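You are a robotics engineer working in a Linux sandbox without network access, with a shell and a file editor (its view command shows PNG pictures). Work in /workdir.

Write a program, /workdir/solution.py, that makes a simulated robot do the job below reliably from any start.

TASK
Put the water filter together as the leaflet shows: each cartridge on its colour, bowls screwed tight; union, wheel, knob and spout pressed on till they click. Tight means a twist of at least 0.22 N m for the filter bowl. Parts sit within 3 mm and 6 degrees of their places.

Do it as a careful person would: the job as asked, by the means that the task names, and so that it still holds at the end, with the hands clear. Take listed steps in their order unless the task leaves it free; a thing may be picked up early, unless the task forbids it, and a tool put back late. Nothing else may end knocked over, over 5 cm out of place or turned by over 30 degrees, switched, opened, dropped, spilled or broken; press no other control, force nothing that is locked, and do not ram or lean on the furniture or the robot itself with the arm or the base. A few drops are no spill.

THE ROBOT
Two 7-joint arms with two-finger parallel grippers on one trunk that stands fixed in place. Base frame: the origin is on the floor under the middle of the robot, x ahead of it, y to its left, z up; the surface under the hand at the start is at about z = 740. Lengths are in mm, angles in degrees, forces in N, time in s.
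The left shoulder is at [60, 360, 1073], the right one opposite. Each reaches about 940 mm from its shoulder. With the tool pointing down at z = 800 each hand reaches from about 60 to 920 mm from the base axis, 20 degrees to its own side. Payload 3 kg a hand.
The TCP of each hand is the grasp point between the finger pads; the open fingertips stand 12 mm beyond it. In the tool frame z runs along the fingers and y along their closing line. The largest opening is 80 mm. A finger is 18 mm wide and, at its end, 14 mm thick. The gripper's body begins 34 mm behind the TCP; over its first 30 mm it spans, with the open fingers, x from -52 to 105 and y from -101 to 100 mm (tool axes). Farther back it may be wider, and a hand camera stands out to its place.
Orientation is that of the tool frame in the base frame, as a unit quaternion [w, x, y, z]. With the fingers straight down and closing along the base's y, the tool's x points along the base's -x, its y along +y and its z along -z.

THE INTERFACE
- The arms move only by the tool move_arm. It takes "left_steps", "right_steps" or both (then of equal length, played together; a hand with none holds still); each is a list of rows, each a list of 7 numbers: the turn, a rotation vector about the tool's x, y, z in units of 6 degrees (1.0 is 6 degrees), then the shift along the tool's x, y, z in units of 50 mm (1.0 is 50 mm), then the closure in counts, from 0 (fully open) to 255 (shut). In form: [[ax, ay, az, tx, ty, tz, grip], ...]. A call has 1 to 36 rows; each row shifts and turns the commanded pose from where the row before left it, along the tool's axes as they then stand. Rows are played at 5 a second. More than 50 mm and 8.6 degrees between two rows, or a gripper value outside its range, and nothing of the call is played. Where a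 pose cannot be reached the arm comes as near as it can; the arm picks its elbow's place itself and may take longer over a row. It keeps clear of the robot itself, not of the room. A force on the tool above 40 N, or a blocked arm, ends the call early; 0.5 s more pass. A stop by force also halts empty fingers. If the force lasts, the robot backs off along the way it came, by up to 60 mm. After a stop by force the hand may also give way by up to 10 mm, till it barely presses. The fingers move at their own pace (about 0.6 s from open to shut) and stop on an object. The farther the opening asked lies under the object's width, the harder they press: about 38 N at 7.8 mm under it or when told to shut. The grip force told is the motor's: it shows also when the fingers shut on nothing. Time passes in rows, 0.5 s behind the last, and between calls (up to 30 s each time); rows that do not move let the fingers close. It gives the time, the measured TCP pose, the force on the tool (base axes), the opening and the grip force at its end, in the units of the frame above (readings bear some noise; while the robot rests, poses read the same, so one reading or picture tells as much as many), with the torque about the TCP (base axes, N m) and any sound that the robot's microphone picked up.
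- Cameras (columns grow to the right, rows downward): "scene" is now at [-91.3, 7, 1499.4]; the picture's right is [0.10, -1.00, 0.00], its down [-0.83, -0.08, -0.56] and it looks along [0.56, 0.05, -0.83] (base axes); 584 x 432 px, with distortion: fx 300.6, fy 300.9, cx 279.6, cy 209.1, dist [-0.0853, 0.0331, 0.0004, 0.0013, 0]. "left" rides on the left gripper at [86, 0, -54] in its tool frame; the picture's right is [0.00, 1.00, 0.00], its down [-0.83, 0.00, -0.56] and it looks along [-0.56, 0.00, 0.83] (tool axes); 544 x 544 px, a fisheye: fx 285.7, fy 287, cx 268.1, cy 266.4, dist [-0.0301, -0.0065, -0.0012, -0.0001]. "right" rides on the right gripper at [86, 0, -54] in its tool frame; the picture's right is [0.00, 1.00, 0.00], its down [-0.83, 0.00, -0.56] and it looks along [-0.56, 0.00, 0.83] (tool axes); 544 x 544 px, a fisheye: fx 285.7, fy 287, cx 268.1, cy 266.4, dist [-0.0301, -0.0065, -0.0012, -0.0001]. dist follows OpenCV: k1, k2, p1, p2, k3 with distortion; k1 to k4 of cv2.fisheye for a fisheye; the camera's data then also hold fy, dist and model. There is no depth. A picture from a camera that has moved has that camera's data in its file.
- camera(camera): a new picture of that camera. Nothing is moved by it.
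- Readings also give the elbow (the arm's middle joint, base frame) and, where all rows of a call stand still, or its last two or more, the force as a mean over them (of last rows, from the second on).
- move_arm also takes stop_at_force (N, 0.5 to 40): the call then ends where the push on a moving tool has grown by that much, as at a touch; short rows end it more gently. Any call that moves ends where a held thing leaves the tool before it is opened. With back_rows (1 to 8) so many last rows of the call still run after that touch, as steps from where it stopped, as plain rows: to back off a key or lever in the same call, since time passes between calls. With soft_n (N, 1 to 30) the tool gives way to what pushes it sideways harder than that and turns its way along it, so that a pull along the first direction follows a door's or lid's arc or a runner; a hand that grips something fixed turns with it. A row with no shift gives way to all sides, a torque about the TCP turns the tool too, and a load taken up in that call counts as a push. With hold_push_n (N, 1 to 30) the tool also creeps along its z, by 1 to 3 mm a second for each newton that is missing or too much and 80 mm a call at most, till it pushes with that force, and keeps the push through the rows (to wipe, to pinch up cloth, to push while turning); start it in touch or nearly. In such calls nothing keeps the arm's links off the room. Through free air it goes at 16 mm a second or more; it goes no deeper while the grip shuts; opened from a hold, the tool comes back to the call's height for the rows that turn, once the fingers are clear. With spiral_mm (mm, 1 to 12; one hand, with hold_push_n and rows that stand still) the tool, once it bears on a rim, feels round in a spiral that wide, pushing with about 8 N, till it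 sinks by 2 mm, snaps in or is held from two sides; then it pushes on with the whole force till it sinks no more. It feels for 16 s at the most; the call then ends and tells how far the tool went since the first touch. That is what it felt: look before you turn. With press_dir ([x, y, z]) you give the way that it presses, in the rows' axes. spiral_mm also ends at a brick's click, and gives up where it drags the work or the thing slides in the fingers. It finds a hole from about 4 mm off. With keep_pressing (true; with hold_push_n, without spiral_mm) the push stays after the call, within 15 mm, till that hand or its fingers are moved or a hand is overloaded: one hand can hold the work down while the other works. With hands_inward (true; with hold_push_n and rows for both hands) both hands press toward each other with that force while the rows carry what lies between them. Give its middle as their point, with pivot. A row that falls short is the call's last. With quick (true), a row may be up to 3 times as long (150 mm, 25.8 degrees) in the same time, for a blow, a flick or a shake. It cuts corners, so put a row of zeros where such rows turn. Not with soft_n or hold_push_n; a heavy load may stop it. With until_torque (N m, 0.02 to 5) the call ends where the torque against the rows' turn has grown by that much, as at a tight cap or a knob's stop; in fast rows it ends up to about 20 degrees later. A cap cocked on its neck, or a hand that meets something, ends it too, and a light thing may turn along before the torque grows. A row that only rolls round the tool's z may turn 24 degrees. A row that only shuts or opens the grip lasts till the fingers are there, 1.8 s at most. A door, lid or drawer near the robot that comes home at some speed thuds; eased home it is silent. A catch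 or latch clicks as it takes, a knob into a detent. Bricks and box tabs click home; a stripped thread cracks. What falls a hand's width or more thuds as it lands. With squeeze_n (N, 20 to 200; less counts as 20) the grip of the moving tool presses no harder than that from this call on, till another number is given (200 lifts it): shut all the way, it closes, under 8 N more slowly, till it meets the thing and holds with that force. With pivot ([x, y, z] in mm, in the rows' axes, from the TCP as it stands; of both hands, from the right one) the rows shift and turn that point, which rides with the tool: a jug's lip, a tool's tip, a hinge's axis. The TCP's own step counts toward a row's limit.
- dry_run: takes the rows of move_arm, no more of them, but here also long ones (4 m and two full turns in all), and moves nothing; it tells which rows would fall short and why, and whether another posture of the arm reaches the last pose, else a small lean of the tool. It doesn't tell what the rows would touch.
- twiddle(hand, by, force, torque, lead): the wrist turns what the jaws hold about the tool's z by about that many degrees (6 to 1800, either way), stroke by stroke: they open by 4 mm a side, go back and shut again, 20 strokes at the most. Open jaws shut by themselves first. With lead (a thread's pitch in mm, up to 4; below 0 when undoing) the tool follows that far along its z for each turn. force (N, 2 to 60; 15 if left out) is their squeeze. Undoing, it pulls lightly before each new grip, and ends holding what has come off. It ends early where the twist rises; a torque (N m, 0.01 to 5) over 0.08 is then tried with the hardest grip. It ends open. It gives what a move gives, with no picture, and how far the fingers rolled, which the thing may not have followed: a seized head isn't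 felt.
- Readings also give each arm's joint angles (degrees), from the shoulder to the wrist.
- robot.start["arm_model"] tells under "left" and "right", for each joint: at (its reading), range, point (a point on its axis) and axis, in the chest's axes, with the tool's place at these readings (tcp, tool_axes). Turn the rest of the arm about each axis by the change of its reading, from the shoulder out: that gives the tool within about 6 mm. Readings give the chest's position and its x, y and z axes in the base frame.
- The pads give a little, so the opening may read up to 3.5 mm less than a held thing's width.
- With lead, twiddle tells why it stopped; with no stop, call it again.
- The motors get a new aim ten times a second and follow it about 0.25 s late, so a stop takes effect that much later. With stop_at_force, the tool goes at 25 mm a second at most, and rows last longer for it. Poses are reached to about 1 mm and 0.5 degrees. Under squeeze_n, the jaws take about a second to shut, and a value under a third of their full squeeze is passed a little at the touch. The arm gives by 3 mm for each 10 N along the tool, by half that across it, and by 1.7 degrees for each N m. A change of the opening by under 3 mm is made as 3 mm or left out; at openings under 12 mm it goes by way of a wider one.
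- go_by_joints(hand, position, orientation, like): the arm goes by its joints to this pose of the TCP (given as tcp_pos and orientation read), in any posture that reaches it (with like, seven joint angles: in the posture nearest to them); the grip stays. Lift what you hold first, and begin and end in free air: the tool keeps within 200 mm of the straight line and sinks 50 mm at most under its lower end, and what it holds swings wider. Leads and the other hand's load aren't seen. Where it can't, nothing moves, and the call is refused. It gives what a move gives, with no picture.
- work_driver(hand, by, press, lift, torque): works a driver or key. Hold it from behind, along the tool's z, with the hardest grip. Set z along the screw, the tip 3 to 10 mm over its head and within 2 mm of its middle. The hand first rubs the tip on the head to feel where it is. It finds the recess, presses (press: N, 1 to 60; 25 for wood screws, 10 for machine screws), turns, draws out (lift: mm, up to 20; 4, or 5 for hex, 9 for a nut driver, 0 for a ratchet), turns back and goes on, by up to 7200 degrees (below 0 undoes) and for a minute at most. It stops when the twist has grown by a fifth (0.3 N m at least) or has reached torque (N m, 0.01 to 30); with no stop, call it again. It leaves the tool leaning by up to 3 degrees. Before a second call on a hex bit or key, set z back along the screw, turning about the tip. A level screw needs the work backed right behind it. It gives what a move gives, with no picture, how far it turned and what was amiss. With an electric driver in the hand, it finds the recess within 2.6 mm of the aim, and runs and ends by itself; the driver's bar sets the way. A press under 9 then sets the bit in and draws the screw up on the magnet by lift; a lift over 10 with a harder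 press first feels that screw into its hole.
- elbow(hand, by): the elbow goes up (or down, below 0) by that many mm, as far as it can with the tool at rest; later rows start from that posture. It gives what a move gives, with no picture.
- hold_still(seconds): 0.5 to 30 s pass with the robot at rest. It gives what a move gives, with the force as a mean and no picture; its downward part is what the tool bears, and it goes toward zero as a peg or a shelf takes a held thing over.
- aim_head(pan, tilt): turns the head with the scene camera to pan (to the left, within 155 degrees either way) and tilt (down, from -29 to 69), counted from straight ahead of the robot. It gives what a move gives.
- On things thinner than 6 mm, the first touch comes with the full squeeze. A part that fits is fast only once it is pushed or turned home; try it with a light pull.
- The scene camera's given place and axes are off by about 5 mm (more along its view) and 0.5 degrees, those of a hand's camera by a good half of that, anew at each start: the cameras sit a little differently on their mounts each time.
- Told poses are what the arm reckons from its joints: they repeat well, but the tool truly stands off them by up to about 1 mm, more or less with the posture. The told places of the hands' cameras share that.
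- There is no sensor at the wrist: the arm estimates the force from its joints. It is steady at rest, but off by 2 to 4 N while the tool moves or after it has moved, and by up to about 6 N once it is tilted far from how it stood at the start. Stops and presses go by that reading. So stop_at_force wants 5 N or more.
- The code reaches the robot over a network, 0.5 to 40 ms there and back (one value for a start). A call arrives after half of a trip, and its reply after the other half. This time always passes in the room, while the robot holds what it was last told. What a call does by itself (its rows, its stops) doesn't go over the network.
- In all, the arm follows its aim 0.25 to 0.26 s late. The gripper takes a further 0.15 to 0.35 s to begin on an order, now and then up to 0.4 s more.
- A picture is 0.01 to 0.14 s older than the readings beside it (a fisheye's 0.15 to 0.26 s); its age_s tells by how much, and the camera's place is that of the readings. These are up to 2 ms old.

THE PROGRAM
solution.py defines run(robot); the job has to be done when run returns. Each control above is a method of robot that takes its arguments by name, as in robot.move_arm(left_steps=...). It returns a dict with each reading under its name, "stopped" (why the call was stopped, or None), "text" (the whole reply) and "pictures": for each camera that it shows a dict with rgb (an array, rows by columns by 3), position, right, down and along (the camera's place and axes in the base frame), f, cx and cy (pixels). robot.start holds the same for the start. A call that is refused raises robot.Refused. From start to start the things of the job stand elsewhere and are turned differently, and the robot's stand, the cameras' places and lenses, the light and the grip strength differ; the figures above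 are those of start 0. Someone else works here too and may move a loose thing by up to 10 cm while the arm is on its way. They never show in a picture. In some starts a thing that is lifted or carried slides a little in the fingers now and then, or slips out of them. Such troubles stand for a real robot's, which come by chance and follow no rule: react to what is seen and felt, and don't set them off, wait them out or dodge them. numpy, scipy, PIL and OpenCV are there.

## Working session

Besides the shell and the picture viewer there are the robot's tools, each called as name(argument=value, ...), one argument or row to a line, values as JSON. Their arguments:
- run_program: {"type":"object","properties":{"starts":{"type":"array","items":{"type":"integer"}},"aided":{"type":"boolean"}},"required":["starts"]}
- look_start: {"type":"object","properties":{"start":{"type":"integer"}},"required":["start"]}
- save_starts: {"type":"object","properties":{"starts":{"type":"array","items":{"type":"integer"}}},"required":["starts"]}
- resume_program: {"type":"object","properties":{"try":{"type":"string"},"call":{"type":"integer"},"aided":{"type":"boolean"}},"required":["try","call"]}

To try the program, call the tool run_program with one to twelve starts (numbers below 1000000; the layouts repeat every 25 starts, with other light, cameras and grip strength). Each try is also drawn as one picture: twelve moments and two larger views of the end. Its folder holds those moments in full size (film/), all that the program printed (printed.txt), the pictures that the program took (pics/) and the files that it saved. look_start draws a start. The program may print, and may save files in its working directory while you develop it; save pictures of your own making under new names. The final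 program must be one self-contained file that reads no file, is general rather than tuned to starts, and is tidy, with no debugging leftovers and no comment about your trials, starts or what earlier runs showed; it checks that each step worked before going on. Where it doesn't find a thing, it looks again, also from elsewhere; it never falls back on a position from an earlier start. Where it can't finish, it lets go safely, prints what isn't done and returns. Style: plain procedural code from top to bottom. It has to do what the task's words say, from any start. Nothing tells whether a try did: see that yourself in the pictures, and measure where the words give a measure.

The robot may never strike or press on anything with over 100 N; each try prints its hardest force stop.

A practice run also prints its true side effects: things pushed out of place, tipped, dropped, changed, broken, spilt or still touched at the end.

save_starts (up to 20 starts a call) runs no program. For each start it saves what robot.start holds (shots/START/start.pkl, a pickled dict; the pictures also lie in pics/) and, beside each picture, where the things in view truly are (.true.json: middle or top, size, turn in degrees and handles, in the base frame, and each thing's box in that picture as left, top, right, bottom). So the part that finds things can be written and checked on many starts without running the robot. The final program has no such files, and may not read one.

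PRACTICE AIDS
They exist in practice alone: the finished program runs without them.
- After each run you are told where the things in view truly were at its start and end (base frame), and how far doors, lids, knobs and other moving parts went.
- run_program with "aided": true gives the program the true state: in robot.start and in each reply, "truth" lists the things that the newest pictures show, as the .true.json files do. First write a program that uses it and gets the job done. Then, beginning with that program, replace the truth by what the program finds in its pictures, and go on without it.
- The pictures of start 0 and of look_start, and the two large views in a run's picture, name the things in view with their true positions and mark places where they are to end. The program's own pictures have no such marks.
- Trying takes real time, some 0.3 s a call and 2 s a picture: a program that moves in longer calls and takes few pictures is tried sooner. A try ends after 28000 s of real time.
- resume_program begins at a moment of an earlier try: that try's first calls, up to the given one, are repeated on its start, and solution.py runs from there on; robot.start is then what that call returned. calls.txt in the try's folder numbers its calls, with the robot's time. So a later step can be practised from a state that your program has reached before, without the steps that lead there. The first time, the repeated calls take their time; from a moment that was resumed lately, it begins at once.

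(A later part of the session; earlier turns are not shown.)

```bash
cd /workdir; cat src/85_fit.py src/05_debug.py
```

```text
# ---------------------------------------------------------------------------
# Fitting a part to the base.
# ---------------------------------------------------------------------------

CLICKING = ("union", "wheel", "knob", "spout")
TIGHT = 0.3


def seat_of(cell, step):
    return cell["base"]["pose"] @ step["seat"]


def measure_base(cell, hand, view):
    """Corrects the base's pose by a picture; tells whether the picture shows it there."""
    load = cell["held"][hand]
    others = bodies(cell["things"][1:]) + ([(SHAPES[load["kind"]], load_pose(cell, hand))] if load else [])
    fits = [fit_pose(SHAPES["base"], cell["base"]["pose"], [view], scale * freedoms((1, 1, 0.5), (0, 0, 0.4)), others) for scale in (1, 3)]
    pose, matched = max(fits, key=lambda fit: fit[1])
    note("  base", (pose - cell["base"]["pose"])[:3, 3], round(wrap(heading(pose[:3, 0]) - heading(cell["base"]["pose"][:3, 0])), 2), [round(float(f[1]), 2) for f in fits])  #DEBUG
    if matched > DOUBTFUL:
        place_base(cell, pose)
    return matched > DOUBTFUL


def measure_seat(cell, step, views):
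    """Where a part has to go: a disc follows the top of its cartridge, which has some play."""
    seat = seat_of(cell, step)
    if step["kind"] == "disc":
        host = min(cell["fitted"][3:6], key=lambda thing: np.linalg.norm(middle_of(thing) - seat[:3, 3]))
        others = bodies(other for other in cell["things"] if other is not host)
        pose, matched = fit_pose(SHAPES[host["kind"]], host["pose"], views, freedoms((0.7, 0.7, 0), (0.5, 0.5, 0)), others)
        offset = (apply(pose, [0, 0, 85]) - seat[:3, 3]) * [1, 1, 0]
        note("  host", offset, round(matched, 2))  #DEBUG
        if matched > DOUBTFUL and np.linalg.norm(offset) < 4:
            seat = shifted(seat, offset)
    return seat


def height_over(cell, hand, seat):
    return load_pose(cell, hand)[2, 3] - seat[2, 3]


def downward(cell, hand):
    return (tool_of(cell, hand)[:3, :3].T @ -Z).tolist()


def insert(cell, hand, step, spin):
    """Brings the load over its seat and lowers it in, feeling round for it where it misses; gives the seat or None."""
    kind, (entry, release) = step["kind"], ENTRIES[step["kind"]]
    above = carry_over(cell, hand, seat_of(cell, step) @ spin)
    if above is None or not measure_base(cell, hand, above):
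        return None
    watched = watch_load(cell, hand, shifted(seat_of(cell, step) @ spin, Z * (entry + 7)))
    for attempt in range(4):
        seat = measure_seat(cell, step, [above]) @ spin
        goal = seat @ inverse(cell["held"][hand]["grasp"])
        over = shifted(goal, Z * max(entry + 7, tool_of(cell, hand)[2, 3] - goal[2, 3] - 10))
        path = line(tool_of(cell, hand), over, 5) + line(over, shifted(goal, Z * (entry + 7)), 5)
        blocked = follow(cell, hand, in_reach(cell, hand, path), rest=4, stop_at_force=8)
        if blocked:
            note(" blocked", height_over(cell, hand, seat), blocked[:70])  #DEBUG
            back_off(cell, hand, 12, rest=4)
        views = [take_view(cell, hand)]
        if not (holds(cell, hand) and measure_base(cell, hand, views[0])):
            return None
        views += [side_view(cell, hand)] if watched else []
        measure_load(cell, hand, views)
        snap(views, [{"kind": kind, "pose": load_pose(cell, hand)}, cell["base"]], "hover")  #DEBUG
        if blocked:
            continue
        seat = measure_seat(cell, step, views) @ spin
        goal = seat @ inverse(cell["held"][hand]["grasp"])
        over = shifted(goal, Z * (entry + 4))
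        path = line(tool_of(cell, hand), over, 2) + line(over, shifted(goal, Z * (15 if kind == "seal" else -4)), 1.5 if kind == "seal" else 2)
        cell["clicks"] = 0
        follow(cell, hand, path, stop_at_force=5 if kind == "seal" else 8)
        note(" insert", load_pose(cell, hand)[:3, 3] - seat[:3, 3], cell["reading"][hand + "_wrist_force"], cell["clicks"])  #DEBUG
        if release < height_over(cell, hand, seat) < entry - 3:
            feel_to(cell, hand, shifted(goal, -8 * Z), 18)
            note(" harder", load_pose(cell, hand)[:3, 3] - seat[:3, 3])  #DEBUG
        elif release < height_over(cell, hand, seat) and attempt > 0:
            follow(cell, hand, [tool_of(cell, hand)], rest=4, hold_push_n=10, spiral_mm=4, press_dir=downward(cell, hand))
            note(" spiral", load_pose(cell, hand)[:3, 3] - seat[:3, 3], cell["reading"]["stopped"])  #DEBUG
        if not holds(cell, hand):
            return None
        if height_over(cell, hand, seat) <= release:
            return seat
        back_off(cell, hand, max(4, entry + 7 - height_over(cell, hand, seat)))
    return None


def pressing_pose(cell, hand, kind, pose, along=None):
    """The tool pose in which the fingertips bear on a part, if need be with their closing line along a direction."""
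    grips, widths, leans, _ = grips_of(PRESSES[kind])
    tools = pose @ grips
    costs = (leans[:, None] / 10) ** 2 + np.abs(tools[..., :3, :3] - tool_of(cell, hand)[:3, :3]).max((2, 3))
    if along is not None:
        costs += 12 * (1 - (tools[..., :3, 1] @ unit(along)) ** 2)
    costs = tool_costs(cell, tools, costs, widths, relief_of(cell), 0)[hand]
    return tools.reshape(-1, 4, 4)[costs.argmin()] if np.isfinite(costs.min()) else None


def press(cell, hand, kind, seat, force):
    """Presses a part home with the tips of the shut fingers; gives how far above its seat they left it."""
    tool = pressing_pose(cell, hand, kind, seat)
    if tool is None:
        return np.inf
    set_jaws(cell, hand, 0)
    if hover(cell, hand, tool, ENTRIES[kind][1] + 6):
        feel_to(cell, hand, shifted(tool, -12 * Z), force, 1.5)
    height = tool_of(cell, hand)[2, 3] - tool[2, 3]
    note(" press", tool_of(cell, hand)[:3, 3] - tool[:3, 3], cell["reading"][hand + "_wrist_force"], cell["clicks"])  #DEBUG
    back_off(cell, hand, 35)
    return height


def work_seal_down(cell, hand, seat, along):
    """Pushes a seal down its neck with a fingertip on either side, circling a little; gives how high it is left."""
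    tool = pressing_pose(cell, hand, "seal", seat, along)
    if tool is None:
        return np.inf
    set_jaws(cell, hand, PRESSES["seal"][0][1])
    hover(cell, hand, tool, 21)
    for push in (20, 27, 28):
        middle = shifted(tool, Z * (tool_of(cell, hand)[2, 3] - tool[2, 3]))
        circle = [shifted(middle, turn(Z * angle) @ [1.2, 0, 0]) for angle in range(0, 720, 60)]
        follow(cell, hand, [*circle, middle], hold_push_n=push)
        height = tool_of(cell, hand)[2, 3] - tool[2, 3]
        note(" work", tool_of(cell, hand)[:3, 3] - tool[:3, 3], cell["reading"][hand + "_wrist_force"])  #DEBUG
        if height < 1:
            break
    back_off(cell, hand, 35)
    return height


def look_at_fit(cell, hand, step, heights=(0,), scale=0.4):
    """The part as a picture from above shows it, looked for at these heights over its seat."""
    set_jaws(cell, hand, max(cell["opening"][hand], 60))
    view = view_from(cell, hand, tool_of(cell, hand))
    measure_base(cell, hand, view)
    guesses = [{"kind": step["kind"], "pose": shifted(seat_of(cell, step), Z * height)} for height in heights]
    found = max((settle(guess, [view], cell["things"], scale) for guess in guesses), key=lambda thing: thing["rating"])
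    note(" seen", (found["pose"] - seat_of(cell, step))[:3, 3], check(cell, found), misfit_of(cell, step, found)[1])  #DEBUG
    snap([view], [found], "fit")  #DEBUG
    return found


def misfit_of(cell, step, thing):
    """How far a thing is from a step's seat, in mm and in degrees."""
    seat, pose = seat_of(cell, step), thing["pose"]
    angle = np.linalg.norm(turn_vector(pose[:3, :3] @ seat[:3, :3].T)) if step["kind"] in KEYED else tilt_of(pose)
    return np.linalg.norm(middle_of(thing) - apply(seat, SHAPES[step["kind"]]["middle"])), angle


def sits(cell, step, thing):
    distance, angle = misfit_of(cell, step, thing)
    return thing["rating"] > DOUBTFUL and distance < 2.9 and angle < 5


def centre_seal(cell, hand, seat, offset):
    """Nudges a seal that rides on its neck's rim to the middle, with a finger on either side."""
    tool = pressing_pose(cell, hand, "seal", seat, offset)
    if tool is not None:
        set_jaws(cell, hand, 70)
        if hover(cell, hand, tool, 12):
            set_jaws(cell, hand, 57.5)
            set_jaws(cell, hand, 64)
        back_off(cell, hand)


def home_seal(cell, hand, step):
    """Works a seal down to the foot of its neck; gives it as last seen, and whether the fingertips felt it home."""
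    along = None
    for _ in range(4):
        home = work_seal_down(cell, hand, seat_of(cell, step), along) < 2
        found = look_at_fit(cell, hand, step, (0, 5, 10, 16), 0.6)
        if found["rating"] < DOUBTFUL or (home and sits(cell, step, found)):
            break
        offset = (found["pose"] - seat_of(cell, step))[:3, 3]
        along = (found["pose"][:3, 2] if tilt_of(found["pose"]) > 3 else offset) * [1, 1, 0]
        if offset[2] > 8:
            centre_seal(cell, hand, seat_of(cell, step), along)
    return found, home


def screw_tight(cell, hand, seat):
    """Turns the bowl till its twist has twice risen to the torque asked for; a bowl that binds early is undone again."""
    park(cell, OTHER[hand])
    stops = 0
    for _ in range(5):
        reply = command(cell, "twiddle", hand=hand, by=90 if stops else 900, force=30, torque=TIGHT, lead=3)
        note(" twiddle", height_over(cell, hand, seat), reply.get("fingers rolled"), reply.get("strokes"), reply.get(hand + "_wrist_torque"))  #DEBUG
        stops += "rose to the torque" in str(reply["stopped"])
        if stops == 2:
            break
    if stops == 2 and height_over(cell, hand, seat) > 2.5:
        command(cell, "twiddle", hand=hand, by=-720, force=40, torque=2 * TIGHT, lead=-3)
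        return False
    return stops == 2


def fit(cell, hand, step, spin):
    """Fits the load; tells whether it is home and fast. The hand keeps a part that didn't go in."""
    kind = step["kind"]
    seat = insert(cell, hand, step, spin)
    if seat is None:
        return False
    if kind in CLICKING and not cell["clicks"]:
        feel_to(cell, hand, shifted(tool_of(cell, hand), -Z * (28 if kind == "spout" else 16)), 27, 1.5)
        note(" push", load_pose(cell, hand)[:3, 3] - seat[:3, 3], cell["reading"][hand + "_wrist_force"], cell["clicks"])  #DEBUG
    fast = screw_tight(cell, hand, seat) if kind == "bowl" else True
    let_go(cell, hand, GAP if kind == "bowl" else 7)
    if kind == "strainer":
        height = press(cell, hand, kind, seat_of(cell, step), 10)
        fast = abs(height) < 3
        if height < -3:
            cell["unsure"] = True
            return False
    for _ in range(2):
        if kind in CLICKING and kind in PRESSES and not cell["clicks"]:
            press(cell, hand, kind, seat_of(cell, step), 32)
    found, fast = home_seal(cell, hand, step) if kind == "seal" else (look_at_fit(cell, hand, step), fast)
    found["fast"] = fast and (cell["clicks"] > 0 or kind not in CLICKING)
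    if found["fast"] and sits(cell, step, found):
        return True
    cell["things"].append(found)
    return False
import os, time, pickle, gzip  #DEBUG
from PIL import Image  #DEBUG
DEBUG = {"n": 0, "t0": time.time()}  #DEBUG
TRUE_KIND = {'bowl seal':'seal','sediment cartridge':'cream','carbon cartridge':'black','mineral cartridge':'orange','centring disc':'disc','filter bowl':'bowl','inlet strainer':'strainer','hose union':'union','month wheel':'wheel','flow knob':'knob','filter base':'base'}  #DEBUG
def note(*a):  #DEBUG
    with open("log.txt", "a") as f: print(*[np.round(x, 1) if isinstance(x, (np.ndarray, float, np.floating)) else x for x in a], file=f)  #DEBUG
def check(cell, t):  #DEBUG
    m = middle_of(t); s = f"r{t.get('rating', 0):.2f}"; c = [x for x in cell["reading"].get("truth", []) + (DEBUG.get("truth0", []) if not cell["fitted"] else []) if TRUE_KIND.get(x["name"], x["name"].split()[-1]) == t["kind"]]  #DEBUG
    if not c: return s + f" {m.round().astype(int).tolist()} t{tilt_of(t['pose']):.0f}"  #DEBUG
    x = min(c, key=lambda x: np.linalg.norm(m - x["centre"]))  #DEBUG
    return s + f" d{np.linalg.norm(m - x['centre']):.1f} t{tilt_of(t['pose']):.0f}/{x['tilt']}" + (f" y{wrap(heading(t['pose'][:3, 0]) - x['yaw']):.0f}" if t["kind"] in TURNED else "")  #DEBUG
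def snap(views, things, tag, size=220):  #DEBUG
    ims = []  #DEBUG
    for v in views:  #DEBUG
        t = things[0]; c = project(v, middle_of(t)[None])[0]; r = min(260, (SHAPES[t["kind"]]["radius"] + 14) * 290 / np.linalg.norm(v["pose"][:3, 3] - middle_of(t))); k = size / 2 / r  #DEBUG
        im = cv2.warpAffine(v["rgb"], np.array([[k, 0, (r - c[0]) * k], [0, k, (r - c[1]) * k]]), (size, size), flags=cv2.INTER_AREA)  #DEBUG
        for u in things:  #DEBUG
            for p in seen_edges(SHAPES[u["kind"]], u["pose"], v, bodies(o for o in things if o is not u))[1][::2]: cv2.circle(im, tuple(int(x) for x in np.round((p - c + r) * k * 16)), 12, (0, 255, 255), -1, cv2.LINE_AA, 4)  #DEBUG
        cv2.putText(im, f"{DEBUG['n']} {tag} {things[0]['kind']}", (2, 10), 0, .38, (255, 255, 0), 1); ims.append(im)  #DEBUG
    Image.fromarray(np.hstack(ims)).save(f"s{DEBUG['n']:03d}_{tag}_{things[0]['kind']}.jpg", quality=90); DEBUG["n"] += 1  #DEBUG
def keep(cell, name=None):  #DEBUG
    pickle.dump({"calls": DEBUG.get("calls", 0)} | {k: v for k, v in cell.items() if k not in ("robot", "reading", "ground", "clutter", "bare")} | {k: (cell[k].astype(np.float16) if k != "bare" else np.packbits(cell[k])) for k in ("ground", "clutter", "bare") if k in cell}, gzip.open(f"cell{name or len(cell['fitted'])}.pkl.gz", "wb"))  #DEBUG
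def spoil_mode(step):  #DEBUG
    plan = eval(open("/workdir/spoil.txt").read()) if os.path.exists("/workdir/spoil.txt") else {}  #DEBUG
    return None if step["name"] in DEBUG.setdefault("spoilt", set()) else plan.get(step["name"])  #DEBUG
def spoil_plan(cell, step, thing, hand, move):  #DEBUG
    if spoil_mode(step) in (None, "route"): return move  #DEBUG
    kind, starts = step["kind"], [{**s, OTHER[hand]: s[hand] + np.inf} for s in starts_of(cell, thing)]; stops = stops_for(cell, kind, spoil_mode(step), [middle_of(thing)]); DEBUG["spoilt"].add(step["name"])  #DEBUG
    new = min(best_move(kind, starts, stops), best_handover(cell, kind, starts, stops), key=lambda m: m["cost"]); note("SPOIL", step["name"], new["cost"]); cell["unsure"] = True  #DEBUG
    return new if np.isfinite(new["cost"]) else move  #DEBUG
def spoil_carry(cell, step, hand, move):  #DEBUG
    if spoil_mode(step) != "route": return  #DEBUG
    DEBUG["spoilt"].add(step["name"]); park(cell, OTHER[hand]); goal = move["to"] @ move["grip"]; path = route(cell, hand, at_least(goal, safe_height(cell, hand, [goal])))  #DEBUG
    k = int(np.random.default_rng().integers(1, len(path))); cell["opening"][hand] = 0; follow(cell, hand, path[:k + 1]); set_jaws(cell, hand, move["width"] + 12); note("SPOIL dropped at", load_pose(cell, hand)[:3, 3])  #DEBUG
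def restore(cell):  #DEBUG
    if not os.path.exists("/workdir/resume.txt") or cell["reading"]["time_s"] < 1: return 0  #DEBUG
    cell.update(pickle.load(gzip.open(open("/workdir/resume.txt").read().strip()))); cell["ground"] = np.float32(cell["ground"]); cell["clutter"] = np.float32(cell["clutter"])  #DEBUG
    cell["bare"] = np.unpackbits(cell["bare"])[:cell["ground"].size].reshape(cell["ground"].shape) > 0; DEBUG["calls"] = cell.pop("calls"); cell["missed"] = [m for m in cell["missed"] if isinstance(m, tuple)]; cell.setdefault("table", ndimage.binary_fill_holes(ndimage.binary_closing(cell["bare"] | (cell["ground"] > TABLE), iterations=5))); return len(cell["fitted"])  #DEBUG
```

```bash
cd /workdir; cat src/45_find.py
```

```text
# ---------------------------------------------------------------------------
# Finding things: by their paint first, then by their edges.
# ---------------------------------------------------------------------------

# From log colours: green to red, warm to cool, dark to bright. A tint is counted from the table's wood and has a spread.
TINT_AXES = np.float32([(1, -1.55, 0.55), (0, -1, 1), (1 / 3, 1 / 3, 1 / 3)])
TINTS = {
    "white": (0.0, 0.19, 0.2, 0.04, 0.06, 0.4),
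    "red": (0.82, 0.03, -0.7, 0.25, 0.13, 0.7),
    "green": (-0.85, -0.23, -0.5, 0.25, 0.14, 0.7),
    "blue": (-0.18, 0.70, -0.7, 0.17, 0.18, 0.7),
    "orange": (0.07, -0.63, -0.7, 0.11, 0.18, 0.7),
    "cream": (-0.10, -0.09, -0.2, 0.04, 0.10, 0.55),
    "black": (-0.12, 0.10, -1.4, 0.15, 0.13, 0.3),
    "grey": (-0.015, 0.25, -0.35, 0.035, 0.05, 0.35),
    "metal": (-0.02, 0.17, -0.3, 0.07, 0.07, 0.55),
    "mat": (-0.235, 0.09, -0.25, 0.04, 0.06, 0.45),
    "wood": (0.0, -0.02, -0.1, 0.02, 0.08, 0.4),
}
WOOD_BY_WHITE = (-0.015, -0.23, 0.06)
TURNED = {"base": 3, "leaflet": 2, "union": 8, "spout": 4}
REST_TILTS = {"leaflet": (-60,), "disc": (0, 37, 180), "bowl": (90, 0), "strainer": (0, 90), "union": (0, 20, 45, 90, 180),
              "spout": (0, 90), "wheel": (0, 20, 90), "knob": (0, 20, 90), **{paint: (0, 90) for paint in CARTRIDGES}}
REST_HEIGHTS = {"base": (TABLE,), "leaflet": (TABLE,), "seal": (TRAY_TOP + 8, TRAY_TOP, TABLE)}
ON_BASE = (TABLE + PLATE, TABLE + PLATE + 9, TABLE + PLATE + 18)
SHINY = ("spout", "strainer")
CONVINCING, DOUBTFUL = 0.4, 0.25
PITCH = 2.0
FLOOR_PLAN = grid(np.arange(0, 1200, PITCH), np.arange(-900, 1000, PITCH), [TABLE])[:, :, 0]


def cells_of(points):
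    index = np.round((points[..., :2] - FLOOR_PLAN[0, 0, :2]) / PITCH).astype(int)
    return index[..., 0].clip(0, FLOOR_PLAN.shape[0] - 1), index[..., 1].clip(0, FLOOR_PLAN.shape[1] - 1)


def distance_to(area):
    return cv2.distanceTransform(np.uint8(~area), cv2.DIST_L2, cv2.DIST_MASK_PRECISE) * PITCH


def add_paints(view):
    """Adds, for each paint, how sure each pixel is to be of it and not of the table or a tray."""
    logs = np.log(cv2.GaussianBlur(view["rgb"].astype(np.float32), (0, 0), 0.8) + 4)
    tint = logs @ TINT_AXES.T
    palm = project(view, apply(view["gripper"][1], grid([20], np.arange(-30, 31, 5), [-42, -46, -50]).reshape(-1, 3)))
    table = project(view, FLOOR_PLAN[::3, ::3].reshape(-1, 3))
    sample, wood = lookup(tint, table[lookup(view["clear"], table) > 0.99]), lookup(tint, palm).mean(0) + WOOD_BY_WHITE
    for spread in (0.03, 0.02, 0.02, 0.02):
        weight = np.exp(-0.5 * (((sample - wood) / [spread, 0.06, 0.4]) ** 2).sum(1))
        wood = (weight @ sample + 20 * wood) / (weight.sum() + 20)
    tint -= np.float32(wood)
    thin_dark = cv2.morphologyEx(tint[..., 2], cv2.MORPH_BLACKHAT, np.ones((9, 9), np.uint8))
    tint[..., 2] = np.maximum(tint[..., 2] - np.maximum(thin_dark - 0.15, 0), -1.4)
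    like = {name: np.exp(-0.5 * (((tint - np.float32(t[:3])) / np.float32(t[3:])) ** 2).sum(2)) for name, t in TINTS.items()}
    ground = {"wood": 2 * like["wood"], "mat": 2 * like["mat"]}
    sure = {name: value / (value + sum(v for key, v in ground.items() if key != name) + 0.05) for name, value in like.items()}
    smooth = cv2.GaussianBlur(logs[..., 1], (0, 0), 1.5)
    steps = 4.5 * sum(slope ** 2 for slope in np.gradient(smooth))
    sparkle = cv2.GaussianBlur((cv2.GaussianBlur(logs[..., 1] ** 2, (0, 0), 1.5) - smooth ** 2 - steps).clip(0), (0, 0), 1)
    sure["metal"] = np.maximum(sure["metal"], sparkle / (sparkle + 0.005))
    view["paints"] = {PAINT[name]: np.uint8(255 * value) for name, value in sure.items()}


def bodies(things):
    return [(SHAPES[thing["kind"]], thing["pose"]) for thing in things]


def among(thing, things):
    return any(thing is other for other in things)


def middle_of(thing):
    return apply(thing["pose"], SHAPES[thing["kind"]]["middle"])


def skin_of(thing):
    return apply(thing["pose"], SHAPES[thing["kind"]]["skin"][:, :3])


def hull_in(view, points):
    return cv2.convexHull(project(view, points).round().astype(np.int32))


def uncovered(view, things, table):
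    """The part of a picture that lies over the table and shows neither the gripper nor one of these things."""
    mask = cv2.fillConvexPoly(np.zeros_like(view["clear"]), hull_in(view, table + 12 * unit(table.mean(0) - table)), 1) * view["clear"]
    for thing in things:
        hull = hull_in(view, skin_of(thing))
        cv2.polylines(cv2.fillConvexPoly(mask, hull, 0), [hull], True, 0, 3)
    return mask


def paint_volume(views, masks, paints, points):
    """For each paint, how much of it the pictures show in line with each point of a grid."""
    rows = points.reshape(-1, *points.shape[-2:])
    size, sparse = rows.shape[1::-1], cv2.resize(rows, (rows.shape[1] // 4, len(rows)))
    totals, weights = dict.fromkeys(paints, 0), 255 * 0.3 / 400 ** 2
    for view, mask in zip(views, masks):
        pixels = cv2.resize(np.float32(project(view, sparse)), size)
        nearness = cv2.resize(np.float32(np.linalg.norm(sparse - view["pose"][:3, 3], axis=2) ** -2), size)
        weight = nearness * cv2.remap(mask, pixels, None, cv2.INTER_NEAREST)
        weights += weight
        for paint in paints:
            totals[paint] += weight * cv2.remap(view["paints"][paint], pixels, None, cv2.INTER_LINEAR)
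    return {paint: ((total / weights / 255) ** 2).reshape(points.shape[:-1]) for paint, total in totals.items()}


def floors_of(kind):
    return REST_HEIGHTS.get(kind, (TABLE, TRAY_TOP))


def rest_poses(kind, floors, step):
    """The ways in which a thing may rest on floors of these heights, each with its middle over the origin."""
    shape, poses = SHAPES[kind], []
    for tilt in REST_TILTS.get(kind, (0,)):
        level = tilt % 180 == 0
        count = 1 if level and kind not in TURNED else int(np.clip(3 * shape["radius"] / step, 12, 72))
        yaws = range(-45, 46, 3) if kind == "leaflet" else np.arange(count) * 360 / count
        spins = [0] if level else {"union": range(0, 360, 45), "spout": (0, 180)}.get(kind, [0])
        for yaw, spin in itertools.product(yaws, spins):
            rotation = turn(Z * yaw) @ turn(Y * tilt) @ turn(Z * spin)
            lowest = (shape["skin"][:, :3] @ rotation[2]).min()
            poses += [pose_of([*-(rotation @ shape["middle"])[:2], floor - lowest], rotation) for floor in floors]
    return poses


def template(shape, gap):
    """Points on a shape that should show their paint, and points a gap beside it that should not."""
    skin, inside = RANDOM.permutation(shape["skin"][shape["skin"][:, 6] != PAINT["glass"]]), []
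    paints, counts = np.unique(skin[:, 6], return_counts=True)
    for paint, share in zip(paints, counts ** 0.5 / (counts ** 0.5).sum()):
        own = skin[skin[:, 6] == paint][:int(80 * share) + 1]
        inside += [[*(point[:3] - point[3:6]), paint, share / len(own)] for point in own]
    beside = skin[skin[:, 6] == paints[counts.argmax()]]
    beside[:, :3] += gap * beside[:, 3:6]
    return np.array(inside), beside[cKDTree(skin[:, :3]).query(beside[:, :3])[0] > 0.85 * gap]


def paint_scores(kind, floors, views, masks, centre, reach, step):
    """A grid of places, how well the paint agrees with a thing at each, and its rest poses at their best places, best first."""
    shape, poses = SHAPES[kind], rest_poses(kind, floors, step)
    gap, bias = 6 + shape["radius"] / 12, 1.0 if kind in SHINY else 0.7
    inside, beside = template(shape, gap)
    rim = int((1.1 * shape["radius"] + 6) / step) + 3
    top = max(apply(pose, beside[:, :3])[:, 2].max() for pose in poses)
    xs, ys = (middle + step * np.arange(-(half // step) - rim, half // step + rim + 1) for middle, half in zip(centre, reach))
    volume = paint_volume(views, masks, set(inside[:, 3]), np.moveaxis(grid(xs, ys, np.arange(TABLE, top + step, step)), 2, 0))
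    places = grid(xs[rim:-rim], ys[rim:-rim])
    best, ranked = np.zeros(places.shape[:2], np.float32), []
    for pose in poses:
        score, footprint = np.zeros_like(best), cKDTree(apply(pose, shape["skin"][:, :3])[:, :2])
        level = beside[footprint.query(apply(pose, beside[:, :3])[:, :2], distance_upper_bound=gap)[0] > 0.45 * gap][:50]
        marks = np.vstack([inside, np.column_stack([level[:, :3], level[:, 6], np.full(len(level), -bias / len(level))])])
        cells = np.round((apply(pose, marks[:, :3]) - TABLE * Z) / step + [rim, rim, 0]).astype(int).clip(0)
        for (i, j, k), (paint, weight) in zip(cells, marks[:, 3:]):
            score += np.float32(weight) * volume[paint][k, i:i + score.shape[0], j:j + score.shape[1]]
        best = np.maximum(best, score)
        ranked.append((score.max(), shifted(pose, [*places.reshape(-1, 2)[score.argmax()], 0])))
    return places, best, [pose for _, pose in sorted(ranked, key=lambda entry: -entry[0])]


def shown_share(view, points, others):
    """The share of some points that a picture shows, and that other things don't hide."""
    eye, shown = view["pose"][:3, 3], lookup(view["clear"], project(view, points)) > 0.5
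    if shown.any():
        shown &= cast_all(others, eye, unit(points - eye))[0] > np.linalg.norm(points - eye, axis=1) - 1
    return shown.mean()


def skin_sample(thing):
    skin = skin_of(thing)
    return skin[::len(skin) // 40 + 1]


def best_views(views, thing, count, others=()):
    """Near views that show a thing well, from different sides."""
    points, toward = skin_sample(thing), np.array([view["pose"][:3, 3] for view in views]) - middle_of(thing)
    worth = np.array([shown_share(view, points, ()) for view in views]) ** 2 / np.linalg.norm(toward, axis=1)
    for rank, k in enumerate(np.argsort(-worth)):
        worth[k] *= 0.1 + shown_share(views[k], points, others) if rank < 2 * count else 0.1
    chosen = []
    while len(chosen) < count and worth.max() > 0:
        chosen.append(worth.argmax())
        worth *= np.minimum(1, 0.5 + angle_between(toward, toward[chosen[-1]]) / 60)
        worth[chosen] = 0
    return [views[k] for k in chosen]


def paint_match(shape, pose, views, others):
    """The share of a shape's visible skin that shows its paint."""
    skin = RANDOM.permutation(shape["skin"][shape["skin"][:, 6] != PAINT["glass"]])[:300]
    points, normals, found = apply(pose, skin[:, :3]), skin[:, 3:6] @ pose[:3, :3].T, []
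    for view in views:
        eye = view["pose"][:3, 3]
        rays, pixels = unit(points - eye), project(view, points)
        shown = ((rays * normals).sum(1) < -0.35) & (lookup(view["within"], pixels) > 0.99)
        shown &= cast_all([(shape, pose), view["gripper"], *others], eye, rays)[0] > np.linalg.norm(points - eye, axis=1) - 2
        found += [lookup(view["paints"][paint], pixels[shown & (skin[:, 6] == paint)]) for paint in set(skin[shown, 6])]
    return np.concatenate(found).mean() if found else 0.0


def tilt_of(pose):
    return angle_between(pose[:3, 2], Z)


def askew(pose):
    return abs((tilt_of(pose) + 45) % 90 - 45)


def reversed_pose(thing):
    """The pose of a thing turned end for end."""
    return thing["pose"] @ pose_of(2 * Z * SHAPES[thing["kind"]]["middle"], DOWN)


def point_along(thing, direction):
    if thing["kind"] in REVERSIBLE and thing["pose"][:3, 2] @ direction < 0:
        thing["pose"] = reversed_pose(thing)


def bore_evidence(thing, views):
    """Above 0 where the pictures show a dark bore in a cap's foot or none in its top, below 0 where it is the other way round."""
    rings, evidence = np.array([turn(Z * angle) @ [radius, 0, 0] for radius in (1.5, 8) for angle in range(0, 360, 30)]), 0
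    for view, (pose, sign) in itertools.product(views, ((thing["pose"], 1), (reversed_pose(thing), -1))):
        if angle_between(pose[:3, 3] - view["pose"][:3, 3], pose[:3, 2]) < 72:
            middle, face = np.log(lookup(view["image"], project(view, apply(pose, rings))).sum(1) + 12).reshape(2, -1)
            note("  bore", sign, round(float(face.min() - middle.mean()), 2))  #DEBUG
            evidence += sign * (np.clip(face.min() - middle.mean(), 0, 0.4) - 0.1)
    return evidence


def doubts(kind, pose, scale=1.0):
    """The ways in which a resting thing may be off a guessed pose."""
    radius, spin = SHAPES[kind]["radius"], TURNED.get(kind, 0)
    if kind in ("base", "leaflet"):
        return scale * freedoms((radius / 40, radius / 40, 0.5), (0, 0, spin))
    tilt = min(7, 150 / radius) / (3 if abs(pose[2, 2]) > 0.99 else 1)
    return scale * np.vstack([freedoms((2, 2, 1)), freedoms(tilt=(tilt, tilt, spin), axes=pose[:3, :3]).reshape(-1, 6)])


def settle(thing, views, things, scale=1.0):
    """The thing drawn onto the edges in the pictures, with a rating from 0 to 1 of how well they show it."""
    kind, shape = thing["kind"], SHAPES[thing["kind"]]
    others = [(SHAPES[other["kind"]], thing["pose"] @ other["seat"] if kind == "base" and "seat" in other else other["pose"])
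              for other in things if other is not thing]
    views = best_views(views, thing, 4, others)
    if not views:
        return {**thing, "rating": 0.0}
    pose, matched = fit_pose(shape, thing["pose"], views, doubts(kind, thing["pose"], scale), others)
    if kind == "strainer" and askew(pose) < 8:
        square = turn_onto(pose[:3, 2], Z * np.sign(pose[2, 2]) if abs(pose[2, 2]) > 0.5 else pose[:3, 2] * [1, 1, 0])
        pose = nudged(pose, np.r_[0, 0, 0, turn_vector(square)], apply(pose, shape["middle"]))
        pose, matched = refine_pose(shape, pose, views, freedoms((1, 1, 1), (0, 0, 2)), others)
    painted = paint_match(shape, pose, views, others)
    return {**thing, "pose": pose, "rating": matched * painted ** 0.5, "matched": matched, "painted": painted}


def most_credible(guesses, floors):
    """The best rated guess at a thing, with less for a pose that is an odd one to rest in."""
    merits = []
    for thing in guesses:
        hovering = np.abs(skin_of(thing)[:, 2].min() - floors).min()
        odd = 0.06 * np.clip(hovering - 1.5, 0, 6) + 0.01 * np.clip(askew(thing["pose"]) - 2, 0, 8) + 0.15 * (tilt_of(thing["pose"]) > 150)
        merits.append(thing["rating"] * (1 - odd))
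    return guesses[np.argmax(merits)]


def identify(kind, floors, views, masks, things, place, step):
    """The best rated pose of a thing that lies at about this place."""
    radius, guesses, tilts = SHAPES[kind]["radius"], [], []
    for pose in paint_scores(kind, floors, views, masks, place, (4 * step, 4 * step), step)[2]:
        ends = apply(pose, np.diag([radius * (kind in TURNED), 0, radius]))
        if all(np.abs(ends - other).max() > 6 for _, other in guesses) and tilts.count(round(tilt_of(pose))) < 2 + (kind in TURNED):
            guesses.append((pose, ends))
            tilts.append(round(tilt_of(pose)))
    best = most_credible([settle({"kind": kind, "pose": pose}, views, things) for pose, _ in guesses], floors)
    for scale in (2.5, 2.5, 1) if best["rating"] > 0.15 else ():
        best = most_credible([best, settle(best, views, things, scale)], floors)
    return best


def search(kind, floors, views, things, table, likely, count=1, hints=()):
    """The most credible things of a kind apart from those known, given a plan of likely places and some to try first."""
    radius, area = SHAPES[kind]["radius"], FLOOR_PLAN[likely > 0][:, :2]
    covering = [thing for thing in things if kind != "base" and (thing["kind"] != "base" or floors != ON_BASE)]
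    masks, step = [uncovered(view, covering, table) for view in views], max(5, radius // 22)
    places, scores, _ = paint_scores(kind, floors, views, masks, (area.max(0) + area.min(0)) / 2, np.ptp(area, axis=0) / 2, step)
    solid = [thing for thing in covering if thing["kind"] not in ("holder", "pedestal")]
    likely = likely * np.where(height_map(solid) > 0, 0.5, 1)
    best = scores * likely[cells_of(places)] ** 2
    peaks = np.argwhere((best == ndimage.maximum_filter(best, 5)) & (best > max(0.3 * best.max(), 0.01)))
    found = []
    for rank, place in enumerate([*hints, *places[tuple(peaks.T)][np.argsort(-best[tuple(peaks.T)])[:20]]]):
        thing = identify(kind, floors, views, masks, things, place, step / 2)
        shown = [shown_share(view, skin_sample(thing), bodies(solid)) for view in best_views(views, thing, 4, bodies(solid))]
        thing["credit"] = thing["rating"] * likely[cells_of(middle_of(thing))] * min(1, 0.2 + sum(shown) / 4)
        rivals = [other for other in found if np.linalg.norm(middle_of(thing) - middle_of(other)) < 0.7 * radius]
        if all(thing["credit"] > other["credit"] for other in rivals):
            found = [other for other in found if not among(other, rivals)] + [thing]
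        if rank > count + len(hints) and sum(other["credit"] > CONVINCING for other in found) >= count:
            break
    found.sort(key=lambda thing: -thing["credit"])
    note(kind, [check(DEBUG["cell"], t) + f" c{t['credit']:.2f}" for t in found[:count + 1]])  #DEBUG
    return [thing for thing in found[:count] if thing["credit"] > 0.8 * DOUBTFUL]


def ground_paints(views, things, table):
    """How much wood and how much tray the pictures show all over the floor plan."""
    masks = [uncovered(view, things, table) for view in views]
    return [paint_volume(views, masks, [PAINT[paint]], FLOOR_PLAN + (height - TABLE) * Z)[PAINT[paint]]
            for paint, height in (("wood", TABLE), ("mat", TRAY_TOP))]


def find_trays(mat):
    """The poses of the trays, from a plan of their paint."""
    painted = ndimage.binary_opening(mat > 0.3, iterations=2)
    patches = ndimage.label(distance_to(painted) < 40)[0] * painted
    sizes, trays = np.bincount(patches.ravel()), []
    for patch in np.flatnonzero(sizes * PITCH ** 2 > 0.4 * TRAY[0] * TRAY[1])[1:]:
        middle, (length, breadth), angle = cv2.minAreaRect(FLOOR_PLAN[patches == patch][:, :2].astype(np.float32))
        trays.append(pose_of([*middle, TRAY_TOP], turn(Z * (angle + 90 * (length < breadth)))))
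    return trays


def find_fixtures(views, things, trays):
    """The pedestals and holders, which one of the trays bears."""
    fits = []
    for tray, yaw in itertools.product(trays, (0, 180)):
        guess = tray @ pose_of(rotation=turn(Z * yaw))
        fits.append(fit_pose(SHAPES["fixtures"], guess, best_views(views, {"kind": "fixtures", "pose": guess}, 5),
                             freedoms((2, 2, 0), (0, 0, 0.6)), bodies(things)))
    rack = max(fits, key=lambda fit: fit[1])[0] if fits else None
    return [{"kind": kind, "pose": rack @ pose_of([x, y, 0])} for kind, x, y in FIXTURES if fits]


def find_table(views):
    """Points along the table's edge."""
    points = grid(np.arange(50, 1300, 8), np.arange(-1200, 1200, 8), [TABLE])[:, :, 0]
    volume = paint_volume(views, [view["clear"] for view in views], [PAINT["wood"], PAINT["mat"]], points)
    top = sum(volume.values())
    patches, _ = ndimage.label(ndimage.binary_opening(ndimage.uniform_filter(top, 3) > 0.15, iterations=4))
    inner = (patches > 0) & (np.bincount(patches.ravel())[patches] > 1000) & ndimage.binary_opening(top > 0.3, iterations=2)
    corners = cv2.convexHull(points[inner][:, :2].astype(np.float32))[:, 0]
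    edge = np.linspace(corners, np.roll(corners, 1, 0), 30).reshape(-1, 2)
    return np.column_stack([edge, np.full(len(edge), TABLE)])
```

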